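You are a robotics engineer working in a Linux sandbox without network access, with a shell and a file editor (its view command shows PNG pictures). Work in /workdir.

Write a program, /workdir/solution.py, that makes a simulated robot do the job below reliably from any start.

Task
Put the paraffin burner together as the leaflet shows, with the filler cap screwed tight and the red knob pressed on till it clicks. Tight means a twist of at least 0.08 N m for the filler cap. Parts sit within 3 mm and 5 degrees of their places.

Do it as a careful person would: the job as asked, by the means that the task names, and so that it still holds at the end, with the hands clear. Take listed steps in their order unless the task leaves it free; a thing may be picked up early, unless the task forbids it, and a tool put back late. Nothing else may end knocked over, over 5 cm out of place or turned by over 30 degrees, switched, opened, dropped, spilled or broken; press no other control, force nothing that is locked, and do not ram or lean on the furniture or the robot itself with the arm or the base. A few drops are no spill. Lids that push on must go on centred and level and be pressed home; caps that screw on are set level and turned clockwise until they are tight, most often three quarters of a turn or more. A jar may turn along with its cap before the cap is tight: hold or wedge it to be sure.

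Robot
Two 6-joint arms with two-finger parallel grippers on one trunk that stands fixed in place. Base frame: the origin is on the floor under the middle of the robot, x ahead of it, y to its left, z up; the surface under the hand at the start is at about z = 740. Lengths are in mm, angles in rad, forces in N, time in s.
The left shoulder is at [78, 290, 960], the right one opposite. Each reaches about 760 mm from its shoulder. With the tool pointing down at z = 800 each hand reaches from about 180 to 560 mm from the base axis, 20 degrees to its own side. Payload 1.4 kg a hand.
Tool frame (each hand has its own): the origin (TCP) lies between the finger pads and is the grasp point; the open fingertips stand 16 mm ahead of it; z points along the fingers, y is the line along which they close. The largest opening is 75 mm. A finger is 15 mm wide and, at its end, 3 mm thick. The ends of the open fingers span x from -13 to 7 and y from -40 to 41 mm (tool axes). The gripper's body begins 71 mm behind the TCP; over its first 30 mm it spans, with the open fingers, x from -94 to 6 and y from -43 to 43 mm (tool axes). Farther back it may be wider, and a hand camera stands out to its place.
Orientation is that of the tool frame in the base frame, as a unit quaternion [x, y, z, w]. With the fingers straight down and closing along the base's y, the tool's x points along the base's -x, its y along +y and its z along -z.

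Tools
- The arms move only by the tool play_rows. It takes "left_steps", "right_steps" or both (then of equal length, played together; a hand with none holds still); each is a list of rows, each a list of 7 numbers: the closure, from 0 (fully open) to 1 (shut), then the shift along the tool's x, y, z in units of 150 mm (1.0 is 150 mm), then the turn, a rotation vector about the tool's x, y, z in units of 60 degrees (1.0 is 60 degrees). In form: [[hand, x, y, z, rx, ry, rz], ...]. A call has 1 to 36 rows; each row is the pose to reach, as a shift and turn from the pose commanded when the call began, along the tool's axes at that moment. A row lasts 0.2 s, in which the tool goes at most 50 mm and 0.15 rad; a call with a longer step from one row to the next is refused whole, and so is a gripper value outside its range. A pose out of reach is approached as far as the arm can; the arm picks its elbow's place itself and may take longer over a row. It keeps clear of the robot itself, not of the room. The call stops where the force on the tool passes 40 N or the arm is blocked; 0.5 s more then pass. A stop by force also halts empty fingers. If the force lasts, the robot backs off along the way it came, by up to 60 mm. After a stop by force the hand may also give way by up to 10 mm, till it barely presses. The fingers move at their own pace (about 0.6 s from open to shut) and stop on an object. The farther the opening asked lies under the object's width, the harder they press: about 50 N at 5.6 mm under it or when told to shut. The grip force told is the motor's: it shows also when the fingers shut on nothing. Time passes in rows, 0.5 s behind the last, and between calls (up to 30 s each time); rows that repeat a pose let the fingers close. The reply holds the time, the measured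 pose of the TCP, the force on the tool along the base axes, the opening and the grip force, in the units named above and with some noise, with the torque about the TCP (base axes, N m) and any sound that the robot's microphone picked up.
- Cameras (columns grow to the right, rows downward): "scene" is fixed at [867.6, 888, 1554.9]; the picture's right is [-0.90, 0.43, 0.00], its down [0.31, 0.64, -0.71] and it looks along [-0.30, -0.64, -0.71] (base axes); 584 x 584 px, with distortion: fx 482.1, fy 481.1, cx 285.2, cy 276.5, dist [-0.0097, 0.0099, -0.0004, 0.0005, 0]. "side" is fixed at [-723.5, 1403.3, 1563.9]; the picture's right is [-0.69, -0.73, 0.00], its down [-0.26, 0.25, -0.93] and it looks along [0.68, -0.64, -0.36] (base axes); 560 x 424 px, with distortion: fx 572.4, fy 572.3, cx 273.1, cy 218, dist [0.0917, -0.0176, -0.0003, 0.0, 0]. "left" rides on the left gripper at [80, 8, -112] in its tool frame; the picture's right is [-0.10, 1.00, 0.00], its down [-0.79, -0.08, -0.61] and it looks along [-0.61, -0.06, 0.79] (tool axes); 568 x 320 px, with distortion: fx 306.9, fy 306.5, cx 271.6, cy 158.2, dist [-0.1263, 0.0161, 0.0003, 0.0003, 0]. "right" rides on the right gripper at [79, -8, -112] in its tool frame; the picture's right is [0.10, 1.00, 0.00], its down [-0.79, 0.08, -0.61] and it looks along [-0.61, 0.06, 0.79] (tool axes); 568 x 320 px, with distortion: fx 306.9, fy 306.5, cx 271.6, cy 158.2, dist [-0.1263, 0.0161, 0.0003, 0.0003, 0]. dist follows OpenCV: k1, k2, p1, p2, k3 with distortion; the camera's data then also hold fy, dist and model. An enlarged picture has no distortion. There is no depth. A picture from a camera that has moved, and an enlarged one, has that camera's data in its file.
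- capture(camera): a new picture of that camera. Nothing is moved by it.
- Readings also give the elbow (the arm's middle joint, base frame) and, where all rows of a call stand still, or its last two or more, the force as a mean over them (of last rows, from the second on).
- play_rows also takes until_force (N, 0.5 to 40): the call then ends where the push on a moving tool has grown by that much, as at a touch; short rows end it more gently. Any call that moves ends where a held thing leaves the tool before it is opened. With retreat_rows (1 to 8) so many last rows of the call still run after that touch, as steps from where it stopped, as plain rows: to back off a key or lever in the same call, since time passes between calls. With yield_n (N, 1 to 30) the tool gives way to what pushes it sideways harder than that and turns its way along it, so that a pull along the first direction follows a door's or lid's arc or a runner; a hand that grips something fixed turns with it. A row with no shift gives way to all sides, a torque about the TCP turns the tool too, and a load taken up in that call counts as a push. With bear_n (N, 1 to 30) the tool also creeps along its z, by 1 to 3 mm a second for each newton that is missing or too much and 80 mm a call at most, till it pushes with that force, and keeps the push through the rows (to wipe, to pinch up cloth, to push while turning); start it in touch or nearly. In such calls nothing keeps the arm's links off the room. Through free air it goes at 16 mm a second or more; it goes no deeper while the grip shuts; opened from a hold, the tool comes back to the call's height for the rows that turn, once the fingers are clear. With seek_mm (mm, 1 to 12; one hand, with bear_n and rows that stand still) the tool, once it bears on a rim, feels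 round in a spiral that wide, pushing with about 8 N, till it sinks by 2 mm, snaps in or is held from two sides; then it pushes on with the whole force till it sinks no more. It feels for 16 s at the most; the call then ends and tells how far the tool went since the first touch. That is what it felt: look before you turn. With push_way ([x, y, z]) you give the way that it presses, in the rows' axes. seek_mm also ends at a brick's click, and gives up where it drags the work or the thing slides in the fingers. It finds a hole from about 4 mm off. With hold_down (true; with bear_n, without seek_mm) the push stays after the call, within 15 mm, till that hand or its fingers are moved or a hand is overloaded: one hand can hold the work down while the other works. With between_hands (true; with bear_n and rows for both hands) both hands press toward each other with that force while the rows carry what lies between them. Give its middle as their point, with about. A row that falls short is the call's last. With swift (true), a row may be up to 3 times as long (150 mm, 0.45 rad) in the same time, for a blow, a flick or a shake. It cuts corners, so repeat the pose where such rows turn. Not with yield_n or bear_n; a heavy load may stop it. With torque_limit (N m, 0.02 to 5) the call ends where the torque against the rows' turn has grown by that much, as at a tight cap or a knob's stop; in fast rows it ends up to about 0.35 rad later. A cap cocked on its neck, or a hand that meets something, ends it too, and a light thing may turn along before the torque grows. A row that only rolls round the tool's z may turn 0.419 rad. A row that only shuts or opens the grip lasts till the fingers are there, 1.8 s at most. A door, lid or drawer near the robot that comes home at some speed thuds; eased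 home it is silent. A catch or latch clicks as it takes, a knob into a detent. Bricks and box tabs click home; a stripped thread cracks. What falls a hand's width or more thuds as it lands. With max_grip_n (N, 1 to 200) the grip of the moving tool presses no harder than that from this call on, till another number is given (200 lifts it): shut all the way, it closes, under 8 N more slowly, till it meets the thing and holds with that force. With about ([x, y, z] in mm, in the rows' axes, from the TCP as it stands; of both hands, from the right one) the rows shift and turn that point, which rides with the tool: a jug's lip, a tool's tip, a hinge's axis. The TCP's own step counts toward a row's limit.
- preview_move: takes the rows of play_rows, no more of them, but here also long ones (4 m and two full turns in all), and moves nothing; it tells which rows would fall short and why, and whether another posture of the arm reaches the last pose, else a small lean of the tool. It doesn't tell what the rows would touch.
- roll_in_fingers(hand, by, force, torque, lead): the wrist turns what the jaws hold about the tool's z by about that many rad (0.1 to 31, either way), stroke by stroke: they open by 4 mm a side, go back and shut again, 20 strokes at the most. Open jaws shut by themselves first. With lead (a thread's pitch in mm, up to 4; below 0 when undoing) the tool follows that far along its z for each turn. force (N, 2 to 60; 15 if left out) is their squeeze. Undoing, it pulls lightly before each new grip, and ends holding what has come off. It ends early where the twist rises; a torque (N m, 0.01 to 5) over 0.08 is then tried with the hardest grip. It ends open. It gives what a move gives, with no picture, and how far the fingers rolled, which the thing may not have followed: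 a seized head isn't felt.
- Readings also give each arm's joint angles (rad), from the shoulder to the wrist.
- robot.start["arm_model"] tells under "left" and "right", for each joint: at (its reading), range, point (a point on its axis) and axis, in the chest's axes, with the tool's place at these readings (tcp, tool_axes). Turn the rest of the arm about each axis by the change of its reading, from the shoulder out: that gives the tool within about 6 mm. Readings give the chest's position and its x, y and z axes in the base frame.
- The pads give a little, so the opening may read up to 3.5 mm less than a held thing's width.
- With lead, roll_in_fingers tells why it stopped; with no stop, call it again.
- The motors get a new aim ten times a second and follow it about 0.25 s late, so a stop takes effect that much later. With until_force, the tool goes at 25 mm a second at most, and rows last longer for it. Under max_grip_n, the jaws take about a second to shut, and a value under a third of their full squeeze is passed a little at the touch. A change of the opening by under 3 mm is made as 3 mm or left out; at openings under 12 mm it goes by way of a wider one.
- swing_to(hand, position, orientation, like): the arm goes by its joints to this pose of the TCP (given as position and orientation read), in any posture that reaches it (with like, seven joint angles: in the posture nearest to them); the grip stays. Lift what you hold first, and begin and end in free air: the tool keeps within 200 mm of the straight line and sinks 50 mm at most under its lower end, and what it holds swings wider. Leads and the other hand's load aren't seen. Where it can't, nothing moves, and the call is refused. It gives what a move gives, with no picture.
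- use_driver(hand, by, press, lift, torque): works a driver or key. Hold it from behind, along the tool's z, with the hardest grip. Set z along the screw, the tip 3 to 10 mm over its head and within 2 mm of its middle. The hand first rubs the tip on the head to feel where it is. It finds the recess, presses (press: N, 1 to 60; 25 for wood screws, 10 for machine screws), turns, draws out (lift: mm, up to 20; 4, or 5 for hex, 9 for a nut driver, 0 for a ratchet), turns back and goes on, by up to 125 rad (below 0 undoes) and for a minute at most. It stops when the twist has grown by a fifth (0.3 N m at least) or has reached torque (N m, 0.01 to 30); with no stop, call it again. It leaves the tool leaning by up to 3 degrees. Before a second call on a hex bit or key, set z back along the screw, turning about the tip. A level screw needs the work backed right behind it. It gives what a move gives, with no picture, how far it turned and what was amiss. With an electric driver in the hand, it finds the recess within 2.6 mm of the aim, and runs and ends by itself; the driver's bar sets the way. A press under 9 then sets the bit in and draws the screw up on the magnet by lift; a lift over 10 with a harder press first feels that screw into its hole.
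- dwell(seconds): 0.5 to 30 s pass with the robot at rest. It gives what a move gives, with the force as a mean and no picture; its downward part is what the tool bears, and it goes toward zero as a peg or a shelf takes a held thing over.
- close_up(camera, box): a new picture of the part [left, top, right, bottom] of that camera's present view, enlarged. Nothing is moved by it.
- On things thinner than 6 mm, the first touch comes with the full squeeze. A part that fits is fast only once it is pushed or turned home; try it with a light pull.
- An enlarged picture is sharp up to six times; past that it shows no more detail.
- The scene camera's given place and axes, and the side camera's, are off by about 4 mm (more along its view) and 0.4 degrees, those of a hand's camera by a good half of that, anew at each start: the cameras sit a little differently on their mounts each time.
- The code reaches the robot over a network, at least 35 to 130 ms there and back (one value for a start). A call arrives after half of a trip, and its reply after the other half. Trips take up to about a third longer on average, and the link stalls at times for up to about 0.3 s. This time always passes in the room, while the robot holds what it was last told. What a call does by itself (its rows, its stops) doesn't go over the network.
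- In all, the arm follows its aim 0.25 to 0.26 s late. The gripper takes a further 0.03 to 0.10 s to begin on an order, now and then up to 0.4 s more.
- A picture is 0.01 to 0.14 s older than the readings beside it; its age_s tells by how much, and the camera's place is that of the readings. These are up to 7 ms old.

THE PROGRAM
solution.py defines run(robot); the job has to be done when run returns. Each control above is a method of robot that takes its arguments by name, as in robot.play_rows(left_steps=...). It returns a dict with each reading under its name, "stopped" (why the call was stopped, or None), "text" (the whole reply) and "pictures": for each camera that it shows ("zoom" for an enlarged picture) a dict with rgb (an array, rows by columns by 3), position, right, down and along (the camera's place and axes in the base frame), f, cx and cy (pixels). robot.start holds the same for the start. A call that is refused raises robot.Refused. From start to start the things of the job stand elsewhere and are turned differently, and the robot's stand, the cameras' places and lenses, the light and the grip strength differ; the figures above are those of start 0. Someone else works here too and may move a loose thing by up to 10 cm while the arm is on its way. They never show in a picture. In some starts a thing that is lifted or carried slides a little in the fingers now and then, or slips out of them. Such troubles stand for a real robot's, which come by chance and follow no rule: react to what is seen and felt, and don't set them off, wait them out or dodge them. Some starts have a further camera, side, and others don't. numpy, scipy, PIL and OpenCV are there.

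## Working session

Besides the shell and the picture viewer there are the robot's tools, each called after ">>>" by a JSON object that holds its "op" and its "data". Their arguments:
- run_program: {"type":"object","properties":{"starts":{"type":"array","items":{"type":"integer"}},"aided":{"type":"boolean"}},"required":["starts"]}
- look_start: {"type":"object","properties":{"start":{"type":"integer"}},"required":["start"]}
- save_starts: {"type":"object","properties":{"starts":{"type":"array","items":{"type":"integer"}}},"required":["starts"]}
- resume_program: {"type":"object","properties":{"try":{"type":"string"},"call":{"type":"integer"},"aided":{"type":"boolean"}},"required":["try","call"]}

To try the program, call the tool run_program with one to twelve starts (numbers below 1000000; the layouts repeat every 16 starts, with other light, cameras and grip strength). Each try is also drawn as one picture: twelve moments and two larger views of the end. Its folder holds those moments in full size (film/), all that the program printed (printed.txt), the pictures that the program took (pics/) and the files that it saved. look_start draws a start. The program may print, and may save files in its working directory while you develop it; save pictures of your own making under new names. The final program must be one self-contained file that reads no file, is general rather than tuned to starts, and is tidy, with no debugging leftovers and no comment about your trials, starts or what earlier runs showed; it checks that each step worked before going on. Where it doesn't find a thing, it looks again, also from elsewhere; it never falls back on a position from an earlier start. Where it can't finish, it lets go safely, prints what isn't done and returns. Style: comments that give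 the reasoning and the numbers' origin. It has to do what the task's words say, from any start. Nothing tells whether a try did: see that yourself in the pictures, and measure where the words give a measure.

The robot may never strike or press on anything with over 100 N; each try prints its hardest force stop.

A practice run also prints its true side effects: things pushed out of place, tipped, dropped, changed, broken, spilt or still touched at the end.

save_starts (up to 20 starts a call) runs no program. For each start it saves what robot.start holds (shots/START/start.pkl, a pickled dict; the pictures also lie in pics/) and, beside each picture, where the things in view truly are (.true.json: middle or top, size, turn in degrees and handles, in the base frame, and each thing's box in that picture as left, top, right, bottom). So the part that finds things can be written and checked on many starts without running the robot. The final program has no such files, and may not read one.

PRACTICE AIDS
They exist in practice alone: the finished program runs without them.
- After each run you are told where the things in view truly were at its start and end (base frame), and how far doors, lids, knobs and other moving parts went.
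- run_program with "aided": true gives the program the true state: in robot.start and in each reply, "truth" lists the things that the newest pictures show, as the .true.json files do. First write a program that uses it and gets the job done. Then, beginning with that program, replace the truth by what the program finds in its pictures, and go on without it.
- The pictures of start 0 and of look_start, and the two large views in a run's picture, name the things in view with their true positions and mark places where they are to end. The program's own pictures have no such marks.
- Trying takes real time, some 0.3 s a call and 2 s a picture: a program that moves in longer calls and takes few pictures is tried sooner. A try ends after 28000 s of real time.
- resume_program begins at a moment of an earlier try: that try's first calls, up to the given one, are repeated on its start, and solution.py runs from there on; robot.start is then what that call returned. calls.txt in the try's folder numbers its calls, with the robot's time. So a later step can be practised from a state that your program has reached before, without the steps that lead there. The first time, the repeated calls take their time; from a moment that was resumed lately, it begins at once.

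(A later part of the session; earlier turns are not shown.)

```bash
cd /workdir && cat src/e_arm.py src/f_room.py
```

```text
# ---------------------------------------------------------------- the arms

# A finger's cross sections (z, far x, near x, thickness) in the tool's frame, as pictures of it show them.
FINGER = np.array([(16, -3, 5, 3), (0, -13, 6, 5), (-20, -27, 6, 13), (-45, -55, 6, 25), (-57, -70, 6, 27)])
OPEN = 75.0
BENT = 0.85       # with the elbow straighter than this (rad) the hand can be 20 mm from where it is read
STIFFNESS = np.array([80.0, 80, 80, 10, 10, 10])      # N m per rad: the joints' give against the force readings


def hand_hulls(width):
    """Corners of the convex pieces of fingers and body, in the tool's frame."""
    sections = np.vstack([FINGER, (-71, -94, 6, 29)])
    hulls = [[(x, side * (width / 2 + y), z) for z, x0, x1, t in sections[k:k + 2] for x in (x0, x1) for y in (0, t)]
             for side in (1, -1) for k in range(len(FINGER))]
    return np.array(hulls + [[(x, y, z) for x in (-94, 6) for y in (-66, 66) for z in (-68, -90)]], float)


def hand_balls(width):
    """Balls (x, y, z, radius) in the tool's frame that cover fingers, body, wrist and camera."""
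    balls = []
    for z in (15, 8, 0, -9, -18, -27, -36, -45, -57):
        x0, x1, t = (np.interp(-z, -FINGER[:, 0], FINGER[:, k]) for k in (1, 2, 3))
        for side in (1, -1):
            balls += [(x, side * (width / 2 + 1), z, 1) for x in np.linspace(x0 + 1, x1 - 1, int((x1 - x0) / 12) + 2)]
            balls += [(x, side * (width / 2 + y * t - 1), z, 1) for x, y in ((x1 - 1, 1), ((x0 + x1) / 2, 0.7))]
    span = max(43, width / 2 + 27) - 8
    balls += [(x, y, -65, 8) for x in np.linspace(-86, -2, 7) for y in np.linspace(-span, span, 7)]
    balls += [(x, y, -88, 14) for x in (-80, -44, -8) for y in (-29, 0, 29)]
    balls += [(-HAND_OFFSET, 0, z, 36) for z in (-110, -140, -170)]
    balls += [(x, 0, -124, 14) for x in (0, 22, 44, 66)] + [(88, y, -121, 19) for y in (-8, 8)]
    return np.array(balls, float)


def zoom_box(lens, camera, points, border):
    """The box, in a camera's own pixels, that holds the points; six times is the most that shows more detail."""
    p = apply(inv(camera), points)
    depth = np.maximum(p[:, 2:], 30)
    xy = np.clip(p[:, :2] / depth, -1.3, 1.3)
    r2 = (xy ** 2).sum(1, keepdims=True)
    uv = xy * (1 + lens["dist"][0] * r2 + lens["dist"][1] * r2 ** 2) * lens["f"] + [lens["cx"], lens["cy"]]
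    size = np.array(lens["rgb"].shape[1::-1], float)
    low = np.clip((uv - border * lens["f"] / depth).min(0), 0, size)
    high = np.clip((uv + border * lens["f"] / depth).max(0), 0, size)
    half = size / 2 * np.clip(((high - low) / size).max(), 1 / 6, 1)
    centre = np.clip((low + high) / 2, half, size - half)
    return np.r_[centre - half, centre + half].tolist()


class Arm:
    """One arm, addressed in calibrated poses of the TCP."""

    def __init__(self, robot, name, calibration):
        self.robot, self.name, self.calibration = robot, name, calibration
        self.chain = Chain(1 if name == "left" else -1)
        self.slots = slice(0, 18) if name == "left" else slice(18, 36)
        self.read(robot.start)
        self.lens = robot.start["pictures"][name]
        self.given_mount = inv(self.chain.tool(self.q)) @ View(self.lens).T
        self.command = self.chain.tool(self.q)    # rows count from the commanded pose, so it is kept track of
        self.in_step, self.stop = False, None
        self.opening = OPEN
        self.load, self.hold = None, np.eye(4)    # the thing in the fingers and its pose in the tool's frame

    def read(self, reply):
        # The position is given more finely than the joint angles are.
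        q = np.delete(reply[self.name + "_joint angles"], 2)
        finer = self.chain.joints(pose(reply[self.name + "_position"], self.chain.tool(q)[:3, :3]))
        self.q = q if finer is None or np.abs(finer - q).max() > 0.005 else finer
        self.width = reply[self.name + "_width"]
        self.force = np.array(reply[self.name + "_contact_force"])
        self.reply = reply

    @property
    def offsets(self):
        return self.calibration.x[self.slots][:6]

    @property
    def mount(self):
        return moved(self.given_mount, self.calibration.x[self.slots][6:12])

    def footing(self, own=None):
        """From the frame that the readings are given in to the true one."""
        own = self.calibration.x[self.slots] if own is None else own
        return moved(pose(self.chain.base), own[12:]) @ pose(-self.chain.base)

    @property
    def T(self):
        return self.tool(self.q)

    @property
    def lag(self):
        return self.chain.joints(self.command) - self.q

    def tool(self, q):
        return self.footing() @ self.chain.tool(q + self.offsets)

    def camera(self, q):
        return self.tool(q) @ self.mount

    def joints(self, T):
        """Joint readings at which the tool truly has the pose T."""
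        q = self.chain.joints(inv(self.footing()) @ T)
        if q is None:
            raise Trouble("the %s hand can't reach %s" % (self.name, T[:3, 3].round()))
        return q - self.offsets

    def margin(self, T):
        """Least distance (rad) to a joint's stop or to the stretched elbow; negative out of reach."""
        q = self.chain.joints(inv(self.footing()) @ T)
        if q is None:
            return -1.0
        q = q - self.offsets
        return min((q - LIMITS[:, 0]).min(), (LIMITS[:, 1] - q).min(), (min(q[2], q[2] + self.offsets[2]) - FOREARM_BEND) / 2)

    def bearing(self, point):
        return heading_of(point[:2] - self.chain.base[:2])

    def balls(self, qs, local):
        """For each posture, the balls that ride with the tool and those of forearm and wrist, in the base frame."""
        out, footing = [], self.footing()
        for q in qs:
            T, (_, _, elbow, wrist, hand, _), _ = self.chain.frames(q + self.offsets)
            links = [elbow, (elbow + wrist) / 2, (elbow + 3 * wrist) / 4, wrist, hand]
            out.append(np.c_[apply(footing, np.vstack([apply(T, local[:, :3]), links])), np.r_[local[:, 3], 60, 60, 55, 50, 45]])
        return np.array(out)

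    def body(self, width=None):
        """Balls round the hand and what it carries, in the tool's frame."""
        balls = hand_balls(self.width if width is None else width)
        return np.vstack([balls, self.load.balls(self.hold)]) if self.load else balls

    def bulk(self):
        """A few large balls round this arm, for the other one to keep clear of."""
        local = [(0, 0, 0, 45), (-15, 30, -45, 45), (-15, -30, -45, 45), (-60, 25, -70, 50), (-60, -25, -70, 50),
                 (-44, 0, -140, 45), (25, 0, -122, 30), (85, 0, -121, 30)]
        if self.load:
            local.append((*apply(self.hold, self.load.middle), self.load.size))
        balls = self.balls([self.q], np.array(local, float))[0]
        return np.vstack([balls, np.linspace([*self.chain.base, 60], balls[-5], 4, endpoint=False)])

    def play(self, commands, **options):
        """Run through commanded poses; tells whether the last one was got to."""
        closure = float(np.clip(1 - self.opening / OPEN, 0, 1))
        for first in range(0, len(commands), 36):
            batch = commands[first:first + 36]
            rows = [[closure] + (twist_between(self.command, T) / np.repeat([150, np.pi / 3], 3)).tolist() for T in batch]
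            self.read(self.robot.play_rows(**{self.name + "_steps": rows}, **options))
            self.command = batch[-1]
            self.stop = self.reply["stopped"] or ("out of reach" if "out of reach" in self.reply["text"] else None)
            if self.stop:
                self.command, self.in_step = self.chain.tool(self.q), False
                return False
        return True

    def steps(self, qs, stride, turn=0.12):
        """Straight lines through commanded postures, cut into rows of at most stride mm and turn rad."""
        rows, A = [], self.command
        for B in map(self.chain.tool, qs):
            d, w = B[:3, 3] - A[:3, 3], rotvec(A[:3, :3].T @ B[:3, :3])
            n = int(max(np.linalg.norm(d) / stride, np.linalg.norm(w) / turn)) + 1
            rows += [pose(A[:3, 3] + d * k / n, A[:3, :3] @ rot(w * k / n)) for k in range(1, n + 1)]
            A = B
        return rows

    def go(self, *poses, stride=12.0, lag=0.0, **options):
        """Go through poses in straight lines; friction leaves the joints behind, which lag can make up for."""
        return self.play(self.steps([self.joints(T) + lag for T in poses], stride), **options)

    def shift(self, *moves, stride=6.0, **options):
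        """Shift the command by each of these vectors in turn, so that the lag stays as it is."""
        T = self.tool(self.chain.joints(self.command))
        return self.go(*(pose(move) @ T for move in np.cumsum(moves, 0)), stride=stride, **options)

    def glide(self, T, last=12.0):
        """Go straight to T; the lag that shows on the way is made up for over the last mm."""
        way = self.T[:3, 3] - T[:3, 3]
        if np.linalg.norm(way) > last + 10:
            self.go(pose(unit(way) * last) @ T)
        return self.go(T, stride=6.0, lag=self.lag)

    def settle(self, T, rise=12.0):
        """Bring the tool to T from above, making up for the lag that it has after such an approach.

        Each joint sticks within about 0.008 rad of its command, on the side that it came from. So every joint backs
        off by more than twice that and comes in the same way each time; the lag then repeats and can be cancelled.
        """
        goal = self.joints(T)
        aim = goal + self.lag
        down = goal - self.joints(pose(UP * rise) @ T)
        back = np.where(np.abs(down) > 0.003, np.sign(down), 1.0) * np.array([0.012, 0, 0, 0.012, 0.022, 0.022])
        return self.play(self.steps([aim - down * a - back * b for a, b in ((1, 0), (1.2, 1), (0.8, 0), (0, 0))], 6.0))

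    def yielding(self, force):
        """How far the joints' commands must lie beyond them to press down with this force (N)."""
        T, points, axes = self.chain.frames(self.q)
        return -force * np.cross(axes, T[:3, 3] - points)[:, 2] / 1000 / STIFFNESS

    def sync(self):
        """Name the present pose outright, in free air: after a stop the robot's command isn't known."""
        for _ in range(0 if self.in_step else 4):
            T = self.chain.tool(self.q)
            try:
                self.read(self.robot.swing_to(hand=self.name, position=T[:3, 3].tolist(), like=np.insert(self.q, 2, 0).tolist(),
                                              orientation=Rotation.from_matrix(T[:3, :3]).as_quat().tolist()))
            except self.robot.Refused:      # right at the limit of how near it may come to itself
                self.shift(10 * (UP + unit(T[:3, 3] - self.chain.base)))
            else:
                self.command, self.in_step = T, True
                return

    def fingers(self, opening, **options):
        self.opening = opening
        self.play([self.command] * 3, **options)

    def picture(self, points=None, border=8.0):
        """A view in the calibrated frame, enlarged to these points and border mm around them."""
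        if points is None:
            view = View(self.robot.capture(camera=self.name)["pictures"][self.name])
        else:
            box = zoom_box(self.lens, self.camera(self.q), points, border)
            view = View(self.robot.close_up(camera=self.name, box=box)["pictures"]["zoom"])
        q = self.chain.joints(view.T @ inv(self.given_mount))
        self.q = self.q if q is None else q
        view.T, view.arm, view.q = self.camera(self.q), self, self.q
        return view


# ---------------------------------------------------------------- the room

class Thing:
    """Something to keep clear of; T is its pose, None while it is not on the table or not found."""

    def __init__(self, name, shape):
        self.name, self.shape, self.T = name, shape, None

    @property
    def corners(self):
        low, high = self.shape.boxes().min((0, 1)), self.shape.boxes().max((0, 1))
        return block(low, high).boxes()[0]

    @property
    def middle(self):
        return self.corners.mean(0)

    @property
    def size(self):
        return np.linalg.norm(np.ptp(self.corners, axis=0)) / 2

    @property
    def height(self):
        return self.corners[-1, 2]

    def outline(self, T):
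        """Points all over its edges."""
        return apply(T, self.shape.samples(np.array([1e3, 0, 1e3]), 15.0)[0])

    def balls(self, T):
        points = self.outline(T)
        return np.c_[points, np.full(len(points), 1.0)]


class Part(Thing):
    """A part of the burner.

    seat: where its foot belongs in the tank's frame; mouth: the height at which it first has to fit closely;
    grip: the point where it is pinched, the width there and the squeeze (N).
    """

    def __init__(self, name, shape, seat, mouth, grip, width, squeeze):
        super().__init__(name, shape)
        self.seat, self.mouth, self.grip = np.array(seat, float), mouth, np.array(grip, float)
        self.width, self.squeeze = width, squeeze
        self.opening = min(width + 22, OPEN)


def pinch(point, heading, pitch, deep):
    """The tool's pose with point between the pads: near their tips, or where they are wider if deep."""
    R = tool_axes(heading, pitch)
    return pose(point - R @ ([-2.5, 0, 4.0] if deep else [0, 0, 10.5]), R)


def backed(T, distance):
    """T drawn back, halfway between up and along the fingers: straight up would be out of reach for far things."""
    return pose(distance * unit(UP - T[:3, 2])) @ T


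def raised(T, height):
    return pose(UP * height) @ T


class Room:
    """What stands where, and ways through it."""
    CLEARANCE = 22.0      # on the way: the tool's lag and cut corners take up to half of it
    FRINGE = 110.0        # how far an arm may stick out of the ground that is known to be free of walls

    def __init__(self, arms, things):
        self.arms, self.things = arms, things
        self.floor = TABLE
        self.random = np.random.default_rng(0)
        self.ground = np.vstack([Thing("trunk", TRUNK).corners] + [arm.T[:3, 3] for arm in arms])[:, :2]
        self.claim([arm.chain.base + [250, 0, 0] for arm in arms])

    def claim(self, points):
        """Where things stand there is no wall, nor between them and the robot."""
        hull = ConvexHull(np.vstack([self.ground, np.array(points)[:, :2]]))
        self.ground, self.fence = hull.points[hull.vertices], hull.equations

    def beyond(self, points):
        return (points[:, :2] @ self.fence[:, :2].T + self.fence[:, 2]).max(1)

    def other(self, arm):
        return self.arms[arm is self.arms[0]]

    def distances(self, points, radii, skip=()):
        """From balls to the unknown room, the table, the robot's trunk and each thing: one row for each of these."""
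        rows = [self.FRINGE - self.beyond(points), points[:, 2] - self.floor, TRUNK.distance(points)]
        for thing in self.things:
            if thing.T is not None and thing not in skip:
                local = apply(inv(thing.T), points)
                rows.append(np.linalg.norm(local - thing.middle, axis=1) - thing.size)
                near = rows[-1] - radii < 40
                rows[-1][near] = thing.shape.distance(local[near])
        return np.array(rows) - radii

    def gaps(self, arm, qs, body, skip=(), alone=False):
        """Clearance of an arm from each obstacle (rows) in each posture (columns)."""
        balls = arm.balls(qs, body)
        points, radii = balls[..., :3].reshape(-1, 3), balls[..., 3].ravel()
        # The robot refuses to bring a hand within 45 mm of the line from its own shoulder to its elbow.
        hand, upper = balls[..., :3] - arm.chain.base, balls[:, -5:-4, :3] - arm.chain.base
        own = np.linalg.norm(hand - upper * np.clip((hand * upper).sum(2, keepdims=True) / UPPER_ARM ** 2, 0, 1), axis=2) - 45
        own[:, -5:] = np.inf
        rows = np.vstack([self.distances(points, radii, skip), own.ravel() - radii])
        if not alone:
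            bulk = self.other(arm).bulk()
            rows = np.vstack([rows, (cdist(points, bulk[:, :3]) - bulk[:, 3]).min(1) - radii - 20])
        return rows.reshape(len(rows), len(qs), -1).min(2)

    def risk(self, arm, poses, body, skip=()):
        """A cost for poses that come near obstacles or the ends of the reach; infinite if they won't do."""
        margin = min(map(arm.margin, poses))
        if margin < 0.04:
            return np.inf
        gaps = self.gaps(arm, [arm.joints(T) for T in poses], body, skip, alone=True).min(1)
        if gaps.min() < 1.5:
            return np.inf
        return 6 * np.exp(-gaps / 5).sum() + 4 * np.exp(-margin / 0.07) + 4 * np.exp(-gaps[0] / 30)

    def in_sight(self, arm, eye, point, skip=()):
        """Whether nothing, the other arm included, stands between a camera and a point."""
        line = point + unit(eye - point) * np.arange(12, np.linalg.norm(eye - point), 5)[:, None]
        other = self.other(arm)
        balls = other.balls([other.q], hand_balls(other.width))[0]
        return (self.distances(line, np.zeros(len(line)), skip)[2:].min() > 2
                and (cdist(line, balls[:, :3]) - balls[:, 3]).min() > 8)

    @staticmethod
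    def between(a, b):
        """Postures from a to b, about 20 mm apart: no joint is more than 700 mm from the hand."""
        n = int(np.linalg.norm((b - a) * [600, 600, 500, 300, 220, 180]) / 20) + 1
        return a + (b - a) * np.linspace(0, 1, n + 1)[:, None]

    def route(self, arm, goal, body):
        """Postures along a short free way to the goal, through random ones where needed; None if there is none."""
        ends = [arm.T, goal]
        poses = ends + [raised(T, up) for T in ends for up in (30, 60, 110)] + [backed(T, d) for T in ends for d in (40, 90)]
        leans = [(wrap(heading_of(T[:, 1]) - np.pi / 2 - arm.bearing(T[:3, 3])), np.arctan2(-T[2, 0], -T[2, 2])) for T in ends]
        for u in self.random.uniform(-0.1, 1.1, 250):
            p = (1 - u) * ends[0][:3, 3] + u * goal[:3, 3] + self.random.normal([0, 0, 70], [70, 70, 60])
            swing, pitch = (1 - u) * np.array(leans[0]) + u * np.array(leans[1]) + self.random.normal(0, 0.2, 2)
            poses.append(pose(p, tool_axes(arm.bearing(p) + swing, pitch)))
        qs = np.array([arm.q, arm.joints(goal)] + [arm.joints(T) for T in poses[2:] if arm.margin(T) > 0.06])
        gaps = self.gaps(arm, qs, body).min(0)
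        keep = (gaps > self.CLEARANCE) | (np.arange(len(qs)) < 2)
        qs, gaps = qs[keep], gaps[keep]
        weighted = qs * [450, 450, 400, 250, 180, 120]
        cost, checked = cdist(weighted, weighted) + 25, set()
        for _ in range(300):
            before = dijkstra(cost, indices=0, return_predecessors=True)[1]
            if before[1] < 0:
                break
            path = [1]
            while path[0]:
                path.insert(0, before[path[0]])
            for i, j in zip(path, path[1:]):
                if (i, j) not in checked:
                    leg = self.between(qs[i], qs[j])
                    # Next to an end that is closer than the clearance, it is enough to be drawing away.
                    ramp = 3.0 * np.arange(len(leg)) - 1
                    need = np.minimum(np.minimum(gaps[i] + ramp, gaps[j] + ramp[::-1]), self.CLEARANCE)
                    if (self.gaps(arm, leg, body).min(0) < need).any():
                        cost[i, j] = cost[j, i] = np.inf
                        break
                    checked.add((i, j))
            else:
                return [q for i, j in zip(path, path[1:]) for q in [*self.between(qs[i], qs[j])[1:], qs[j]]]
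        return None
```

```bash
cd /workdir && cat src/g_eyes.py exp/old_hands.py
```

```text
# ---------------------------------------------------------------- looking

def level(T):
    return pose(T[:3, 3], yawed(heading_of(T[:, 0])))


def spins(step, span=np.pi):
    return [pose(R=yawed(a)) for a in np.arange(-int(span / step), int(span / step) + 1) * step]


def make_parts():
    """The parts in the leaflet's order."""
    return [Part("knob", KNOB, (*SPINDLE, 61), 72.3, (0, 0, 11.5), 25.8, 40),
            Part("filler cap", CAP, (*NECK, 57), 69, (0, 0, 11), 31.6, 20),
            Part("wick", WICK, (0, 0, 55), 94, (0, 0, 30), 38, 20),
            Part("collar", COLLAR, (0, 0, 55), 99, (0, 0, 13), 59.6, 20),
            Part("narrow tube", NARROW, (0, 0, 94), 103, (0, 0, 48), 29.4, 20),
            Part("wide tube", WIDE, (0, 0, 83), 91, (0, 0, 62), 50.8, 20),
            Part("jacket", JACKET, (0, 0, 77), 163, (0, 0, 62), 59.6, 20),
            Part("spreader", SPREADER, (0, 0, 150), 160, (0, 0, 22), 14, 20),
            *[Part("leg", LEG, (*socket, 55), 79, (0, 0, 108), 12.8, 20) for socket in SOCKETS],
            Part("pot stand", STAND, (0, 0, 182), 194, (48, 0, 15), 5.3, 60)]


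class Lookout:
    """Both arms with what they know of the table: travelling and looking."""
    # Where each hand looks for things, as heading (outward) and distance from its base; the later laps only if need be.
    LAPS = [{"left": [(-0.6, 400), (0.1, 400), (0.8, 400)], "right": [(-0.65, 400), (-0.1, 400)]},
            {"left": [(1.5, 420), (1.6, 230), (0.7, 230), (-0.2, 230)], "right": [(-0.5, 240), (-0.1, 600), (-0.6, 640)]},
            {"left": [(-0.6, 650), (0.0, 650), (0.6, 620), (2.1, 330)], "right": [(0.1, 300), (-1.0, 450)]}]

    def __init__(self, robot):
        self.robot, self.calibration = robot, Calibration()
        self.arms = [Arm(robot, name, self.calibration) for name in ("left", "right")]
        self.tank, self.holder, self.parts = Thing("tank", TANK), Thing("leg holder", HOLDER), make_parts()
        self.room = Room(self.arms, [self.tank, self.holder] + self.parts)
        self.album = []       # wide views of the table

    def look(self, arm, points=None, border=8.0, bare=False):
        """A view from a hand, with both hands masked and all things known to hide what is behind them."""
        view = arm.picture(points, border)
        for box in TRUNK.boxes():
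            view.mask(box)
        for each in self.arms:
            for hull in hand_hulls(each.width):
                view.mask(apply(each.T, hull), 2.0 if each is arm else 3.0)
            if each.load:
                view.hiders[each.load] = each.T @ each.hold
        view.hiders.update({thing: thing.T for thing in self.room.things if thing.T is not None and not bare})
        return view

    def park(self, arm):
        """Out of the way, high in front of its own shoulder."""
        return self.travel(arm, pose(arm.chain.base + yawed(0.1) @ [235, 0, 65], tool_axes(0.1, 0.15)), polite=False)

    def travel(self, arm, goal, opening=None, polite=True):
        """Go to a pose by a free way; the other arm makes room if need be. False if there is no way."""
        if arm.margin(goal) < 0.01:
            return False
        other = self.room.other(arm)
        polite = polite and not other.load
        for last_try in (not polite, True):
            arm.sync()
            body = arm.body() if opening is None else np.vstack([arm.body(), arm.body(opening)])
            free = self.room.gaps(arm, [arm.joints(goal)], body)[-1, 0] > (40 if polite else 10)
            way = self.room.route(arm, goal, body) if free else None
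            if way:
                arm.opening = arm.opening if opening is None else opening
                if arm.play(arm.steps(way, 30.0)):
                    return True
                if arm.stop != "out of reach":
                    raise Trouble("the %s arm was stopped on its way: %s" % (arm.name, arm.stop))
            if last_try:
                return False
            self.park(other)

    def face(self, arm, point, swing, pitch, distance, skip=()):
        """Bring a hand's camera to see a point, as nearly as can be at this swing, pitch and distance."""
        choices = np.stack(np.meshgrid(np.arange(-6, 7) * 0.2, np.arange(-2, 8) * 0.15, np.arange(150, 700, 35)), -1).reshape(-1, 3)
        cost = np.linalg.norm((choices - [swing, pitch, distance]) / [0.5, 0.3, 90], axis=1)
        body, lens, tries = arm.body(), arm.mount[:3, 3], 0
        for s, p, d in choices[np.argsort(cost)]:
            R = tool_axes(arm.bearing(point) + s, p)
            # 24 degrees off the tool's axis is the middle of what the fingers leave free.
            T = pose(point - R @ (lens + d * np.array([-np.sin(0.42), 0, np.cos(0.42)])), R)
            if (arm.margin(T) > 0.08 and arm.joints(T)[2] > BENT and self.room.gaps(arm, [arm.joints(T)], body).min() > 30
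                    and self.room.in_sight(arm, apply(T, lens), point, skip)):
                tries += 1
                if self.travel(arm, T, None if arm.load else OPEN, polite=False):
                    return True
                if tries > 4:
                    break
        return False

    def face_table(self, arm, heading, distance):
        point = np.r_[arm.chain.base[:2] + distance * yawed(heading * arm.chain.side)[:2, 0], TABLE + 20]
        return self.face(arm, point, 0, 0.15, 450, self.room.things)

    def spot_tank(self, arm, centre, reach):
        """Seek the tank within reach mm of centre, with no trust in the calibration; a view of it and its fit there.

        Its creases are faint and the pot stand's rings look much like them, so its green outline is sought first.
        """
        heights = [pose(z * UP) for z in (-40, -20, 0, 20, 40)]
        found = sweep([self.look(arm, bare=True).green()], TANK_ROUGH, np.r_[centre[:2], TABLE], reach, 3.0, heights)
        for _, T in best_apart(found, 120, 2):
            view = self.look(arm, apply(T, Thing("", TANK).corners), 25, bare=True)
            green, away = view.green(), T[:3, 3] - view.T[:3, 3]
            variants = [pose(s * away, rot(w)) for s in (-0.1, 0, 0.1) for w in lattice([0.09, 0.09, 0], 0.05)]
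            T = locate([green], TANK_ROUGH, pose(T[:3, 3]), 24, spread(20, 4, 0.01), variants, 3.0, 4).T
            tilts = [pose(55 * UP, rot(w)) @ pose(-55 * UP) for w in lattice([0.05, 0.05, 0], 0.05)]
            fit = locate([view], self.tank.shape, T, 6, spread(20, 4, 10), [a @ b for a in tilts for b in spins(0.07)], 3.0, 4)
            note("spot tank", [view], [(TANK, fit.T)], fit.support, fit.count)
            if fit.support > 0.35 and fit.count > 150:
                return view, fit
        return None, None

    def sight_tank(self, arm):
        """Measure the tank from where a hand is, for the calibration; also where it has been moved to."""
        known, fit = self.tank.T is not None, None
        if known and self.calibration.count(arm):
            view = self.look(arm, self.tank.outline(self.tank.T), 30)
            view.hiders.pop(self.tank)
            fit = locate([view], self.tank.shape, self.tank.T, 27, spread(30, 5, 10), spins(0.05, 0.06), 3.0)
            note("cal", [view], [(TANK, fit.T)], fit.support, fit.count)
        if not (fit and fit.support > 0.35 and fit.count > 150):
            view, fit = self.spot_tank(arm, *((self.tank.T[:3, 3], 220) if known else (arm.T[:3, 3], 650)))
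        if fit:
            # The sockets look the same from three sides; only neck and spindle tell these apart.
            fit = max((refine([view], self.tank.shape, fit.T @ V, fit.T @ V, spread(20, 4, 10)) for V in spins(2 * np.pi / 3)),
                      key=lambda each: (each.support - 0.3) * each.count)
        if not (fit and self.calibration.update(arm, inv(view.T) @ fit.T, fit.cov)):
            return False
        self.tank.T = self.calibration.tank()
        DBG.setdefault('sightings', []).append((arm.name, arm.q, arm.given_mount, inv(view.T) @ fit.T, fit.cov))
        self.room.claim(self.tank.outline(self.tank.T))
        say("tank", self.tank.T[:3, 3], heading_of(self.tank.T[:, 0]), self.calibration.places, self.calibration.cost)
        return True

    def calibrate(self):
        """Each hand sees the tank from several sides; that gives its joints' offsets."""
        self.room.floor = TABLE + 150     # over the legs, the tallest parts, for as long as nothing is known
        if not any(self.sight_tank(arm) for arm in self.arms):
            places = [(arm, place) for lap in self.LAPS for arm in self.arms for place in lap[arm.name]]
            if not any(self.face_table(arm, *place) and self.sight_tank(arm) for arm, place in places):
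                raise Trouble("the tank is nowhere to be seen")
        for arm in self.arms:
            for view in ((0, 0.3, 290), (0.8, 0.2, 290), (0, 0.75, 380), (-0.8, 0.2, 290), (0, -0.1, 260)):
                if self.face(arm, apply(self.tank.T, [0, 0, 60]), *view, [self.tank]) and self.sight_tank(arm):
                    self.album.append(self.look(arm))
            self.park(arm)


# ---------------------------------------------------------------- looking and handling

PITCHES = np.radians([-25, -12, 0, 10, 20, 28, 36, 44, 52, 60, 68])
SWINGS = np.radians([0, 15, -15, 30, -30, 45, -45, 60, -60, 80, -80])


def level(T):
    return pose(T[:3, 3], yawed(heading_of(T[:, 0])))


def make_parts():
    """The parts in the leaflet's order."""
    return [Part("knob", KNOB, (*SPINDLE, 61), 72.3, (0, 0, 11.5), 25.8, 40),
            Part("filler cap", CAP, (*NECK, 55), 69, (0, 0, 11), 31.6, 20),
            Part("wick", WICK, (0, 0, 55), 94, (0, 0, 30), 38, 20),
            Part("collar", COLLAR, (0, 0, 55), 99, (0, 0, 13), 59.6, 20),
            Part("narrow tube", NARROW, (0, 0, 94), 103, (0, 0, 48), 29.4, 20),
            Part("wide tube", WIDE, (0, 0, 83), 91, (0, 0, 62), 50.8, 20),
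            Part("jacket", JACKET, (0, 0, 77), 163, (0, 0, 62), 59.6, 20),
            Part("spreader", SPREADER, (0, 0, 150), 160, (0, 0, 22), 14, 20),
            *[Part("leg", LEG, (*socket, 55), 79, (0, 0, 108), 12.8, 20) for socket in SOCKETS],
            Part("pot stand", STAND, (0, 0, 182), 194, (48, 0, 15), 5.3, 60)]


class Hands:
    """Both arms with what they know of the table: travelling, looking, taking and setting down."""

    def __init__(self, robot):
        self.robot, self.calibration = robot, Calibration()
        self.arms = [Arm(robot, name, self.calibration) for name in ("left", "right")]
        self.room = Room(self.arms)
        self.tank, self.holder, self.parts = Thing("tank", TANK), Thing("leg holder", HOLDER), make_parts()
        self.room.things = [self.tank, self.holder] + self.parts

    def look(self, arm, points=None, border=8.0):
        """A view from a hand, with both hands masked and all things known to hide what is behind them."""
        view = arm.picture(points, border)
        for each in self.arms:
            for hull in hand_hulls(each.width):
                corners = apply(each.T, hull)
                depth = view.project(corners)[1]
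                if depth.min() > 20:
                    view.mask(corners, (1.5 if each is arm else 3.0) * view.f[0] / depth.mean())
            if each.load:
                view.hiders[each.load] = each.T @ each.hold
        view.hiders.update({thing: thing.T for thing in self.room.things if thing.T is not None})
        return view

    def park(self, arm):
        """Out of the way, high in front of its own shoulder."""
        self.travel(arm, pose(arm.chain.base + [230, 0, 50], tool_axes(0, 0.2)), polite=False)

    def travel(self, arm, goal, opening=None, polite=True):
        """Go to a pose by a free way; the other arm makes room if need be. False if there is no way."""
        arm.sync()
        body = arm.body() if opening is None else np.vstack([arm.body(), arm.body(opening)])
        other = self.room.other(arm)
        if polite and not other.load and self.room.gaps(arm, [arm.joints(goal)], body)[-1, 0] < 40:
            self.park(other)
        way = self.room.route(arm, goal, body)
        if way is None and polite and not other.load:
            self.park(other)
            way = self.room.route(arm, goal, body)
        if way is None:
            return False
        arm.opening = arm.opening if opening is None else opening
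        if not arm.play(arm.steps(way, 30.0)):
            raise Trouble("the %s arm was stopped on its way: %s" % (arm.name, arm.reply["stopped"]))
        return True

    def face(self, arm, point, swing, pitch, distance, skip=()):
        """Bring a hand's camera to see a point, as nearly as can be at this swing, pitch and distance."""
        choices = np.stack(np.meshgrid(np.arange(-6, 7) * 0.2, np.arange(-2, 8) * 0.15, np.arange(150, 620, 35)), -1).reshape(-1, 3)
        cost = np.linalg.norm((choices - [swing, pitch, distance]) / [0.5, 0.3, 90], axis=1)
        body, lens, tries = arm.body(), arm.mount[:3, 3], 0
        for s, p, d in choices[np.argsort(cost)]:
            R = tool_axes(arm.bearing(point) + s, p)
            # 24 degrees off the tool's axis is the middle of what the fingers leave free.
            T = pose(point - R @ (lens + d * np.array([-np.sin(0.42), 0, np.cos(0.42)])), R)
            if (arm.margin(T) > 0.08 and self.room.gaps(arm, [arm.joints(T)], body).min() > 30
                    and self.room.in_sight(arm, apply(T, lens), point, skip)):
                tries += 1
                if self.travel(arm, T, None if arm.load else OPEN, polite=False):
                    return True
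                if tries > 4:
                    break
        return False

    def calibrate(self):
        """Each hand sees the tank from several sides; that gives its joints' offsets."""
        for arm in self.arms:
            for swing, pitch in ((0, 0.3), (0.8, 0.2), (0, 0.7), (-0.8, 0.2), (0, 0.0)):
                if not self.face(arm, apply(self.tank.T, [0, 0, 60]), swing, pitch, 290, [self.tank]):
                    continue
                sure = np.sqrt(np.diag(self.calibration.P)[arm.slots][3:6].max()) < 0.012
                view = self.look(arm, self.tank.outline(self.tank.T), 25 if sure else 60)
                view.hiders.pop(self.tank)
                variants = [pose(R=yawed(a)) for a in (-0.06, 0, 0.06)]
                fit = locate([view], TANK, self.tank.T, [50, 50, 30], spread(30, 5, 10), variants, 3.0)
                note("cal", [view], [(TANK, fit.T)], fit.support)
                if fit.support > 0.3 and self.calibration.update(arm, inv(view.T) @ fit.T, fit.cov):
                    self.tank.T = self.calibration.tank()
            self.park(arm)

    def grips(self, arm, part, T, pitch, swings=SWINGS):
        """Poses of the part (T, turned as its symmetry allows) and of the tool that pinches it."""
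        if part.shape is STAND:
            turns = [T @ pose(R=yawed(np.radians(a))) for a in FINS]
            headings = [(P, heading_of(P[:, 0]) + flip) for P in turns for flip in (0, np.pi)]
        else:
            headings = [(pose(T[:3, 3], yawed(h)), h) for h in arm.bearing(T[:3, 3]) + swings]
        return [(P, pinch(apply(P, part.grip), h, pitch, part.grip[2] > 25)) for P, h in headings]

    def best_grip(self, arm, part, T, pitch, lift, opening):
        """The least risky way to hold a part that is at T, and to raise it by lift: cost, its pose, the tool's pose."""
        best, body = (np.inf, None, None), hand_balls(opening)
        saved, part.T = part.T, T
        for P, G in self.grips(arm, part, T, pitch):
            cost = 0.8 * wrap(heading_of(G[:, 1]) - np.pi / 2 - arm.bearing(G[:3, 3])) ** 2
            if cost < best[0]:
                cost += self.room.risk(arm, [G, raised(G, lift)] + [backed(G, d) for d in (12, 25, 40, 55)], body)
                best = min(best, (cost, P, G), key=lambda choice: choice[0])
        part.T = saved
        return best

    def measure(self, arm, part, reach, doubt):
        """Look for a part on the table within reach mm of where it was; its pose, or None."""
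        view = self.look(arm, part.outline(part.T), reach + 3)
        view.hiders.pop(part)
        spins = np.arange(-3, 4) * 0.003 * reach if part.shape is STAND else (0,)
        fit = locate([view], part.shape, part.T, [reach, reach, 1], spread([doubt, doubt, 1.0], 0.3, 5 if part.shape is STAND else 0.01),
                     [pose(R=yawed(a)) for a in spins])
        note("see " + part.name, [view], [(part.shape, fit.T)], fit.support, fit.T[:3, 3] - part.T[:3, 3])
        return level(fit.T) if fit.support > 0.25 and fit.count > 30 else None

    def take(self, arm, part, pitch):
        """Pick a standing part up; False if it is not where it was."""
        lift = 45 if part.shape is LEG else 25
        self.face(arm, apply(part.T, part.grip), 0, 0.1, 170 + part.size, [part])
        seen = self.measure(arm, part, 16, 10)
        if seen is None:
            return False
        cost, part.T, G = self.best_grip(arm, part, seen, pitch, lift, part.opening)
        if not self.travel(arm, backed(G, 55), part.opening):
            raise Trouble("there is no way to the " + part.name)
        seen = self.measure(arm, part, 4, 1.5)
        if seen is None:
            return False
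        G, part.T = seen @ inv(part.T) @ G, seen
        arm.glide(G)
        say("grasp miss", twist_between(G, arm.T) * [1, 1, 1, 57, 57, 57])
        arm.fingers(0, max_grip_n=part.squeeze)
        say("width", arm.width, arm.reply[arm.name + "_grasp_force"], twist_between(G, arm.T) * [1, 1, 1, 57, 57, 57])
        # The pads centre the part and stand it square to themselves.
        hold = inv(arm.T) @ part.T
        point = apply(hold, part.grip) * [1, 0, 1]
        R = rot(np.cross(hold[:3, 1], [0, np.sign(hold[1, 1]), 0])) @ hold[:3, :3]
        arm.load, arm.hold, part.T = part, pose(point - R @ part.grip, R), None
        arm.go(raised(arm.T, lift))
        return True
```

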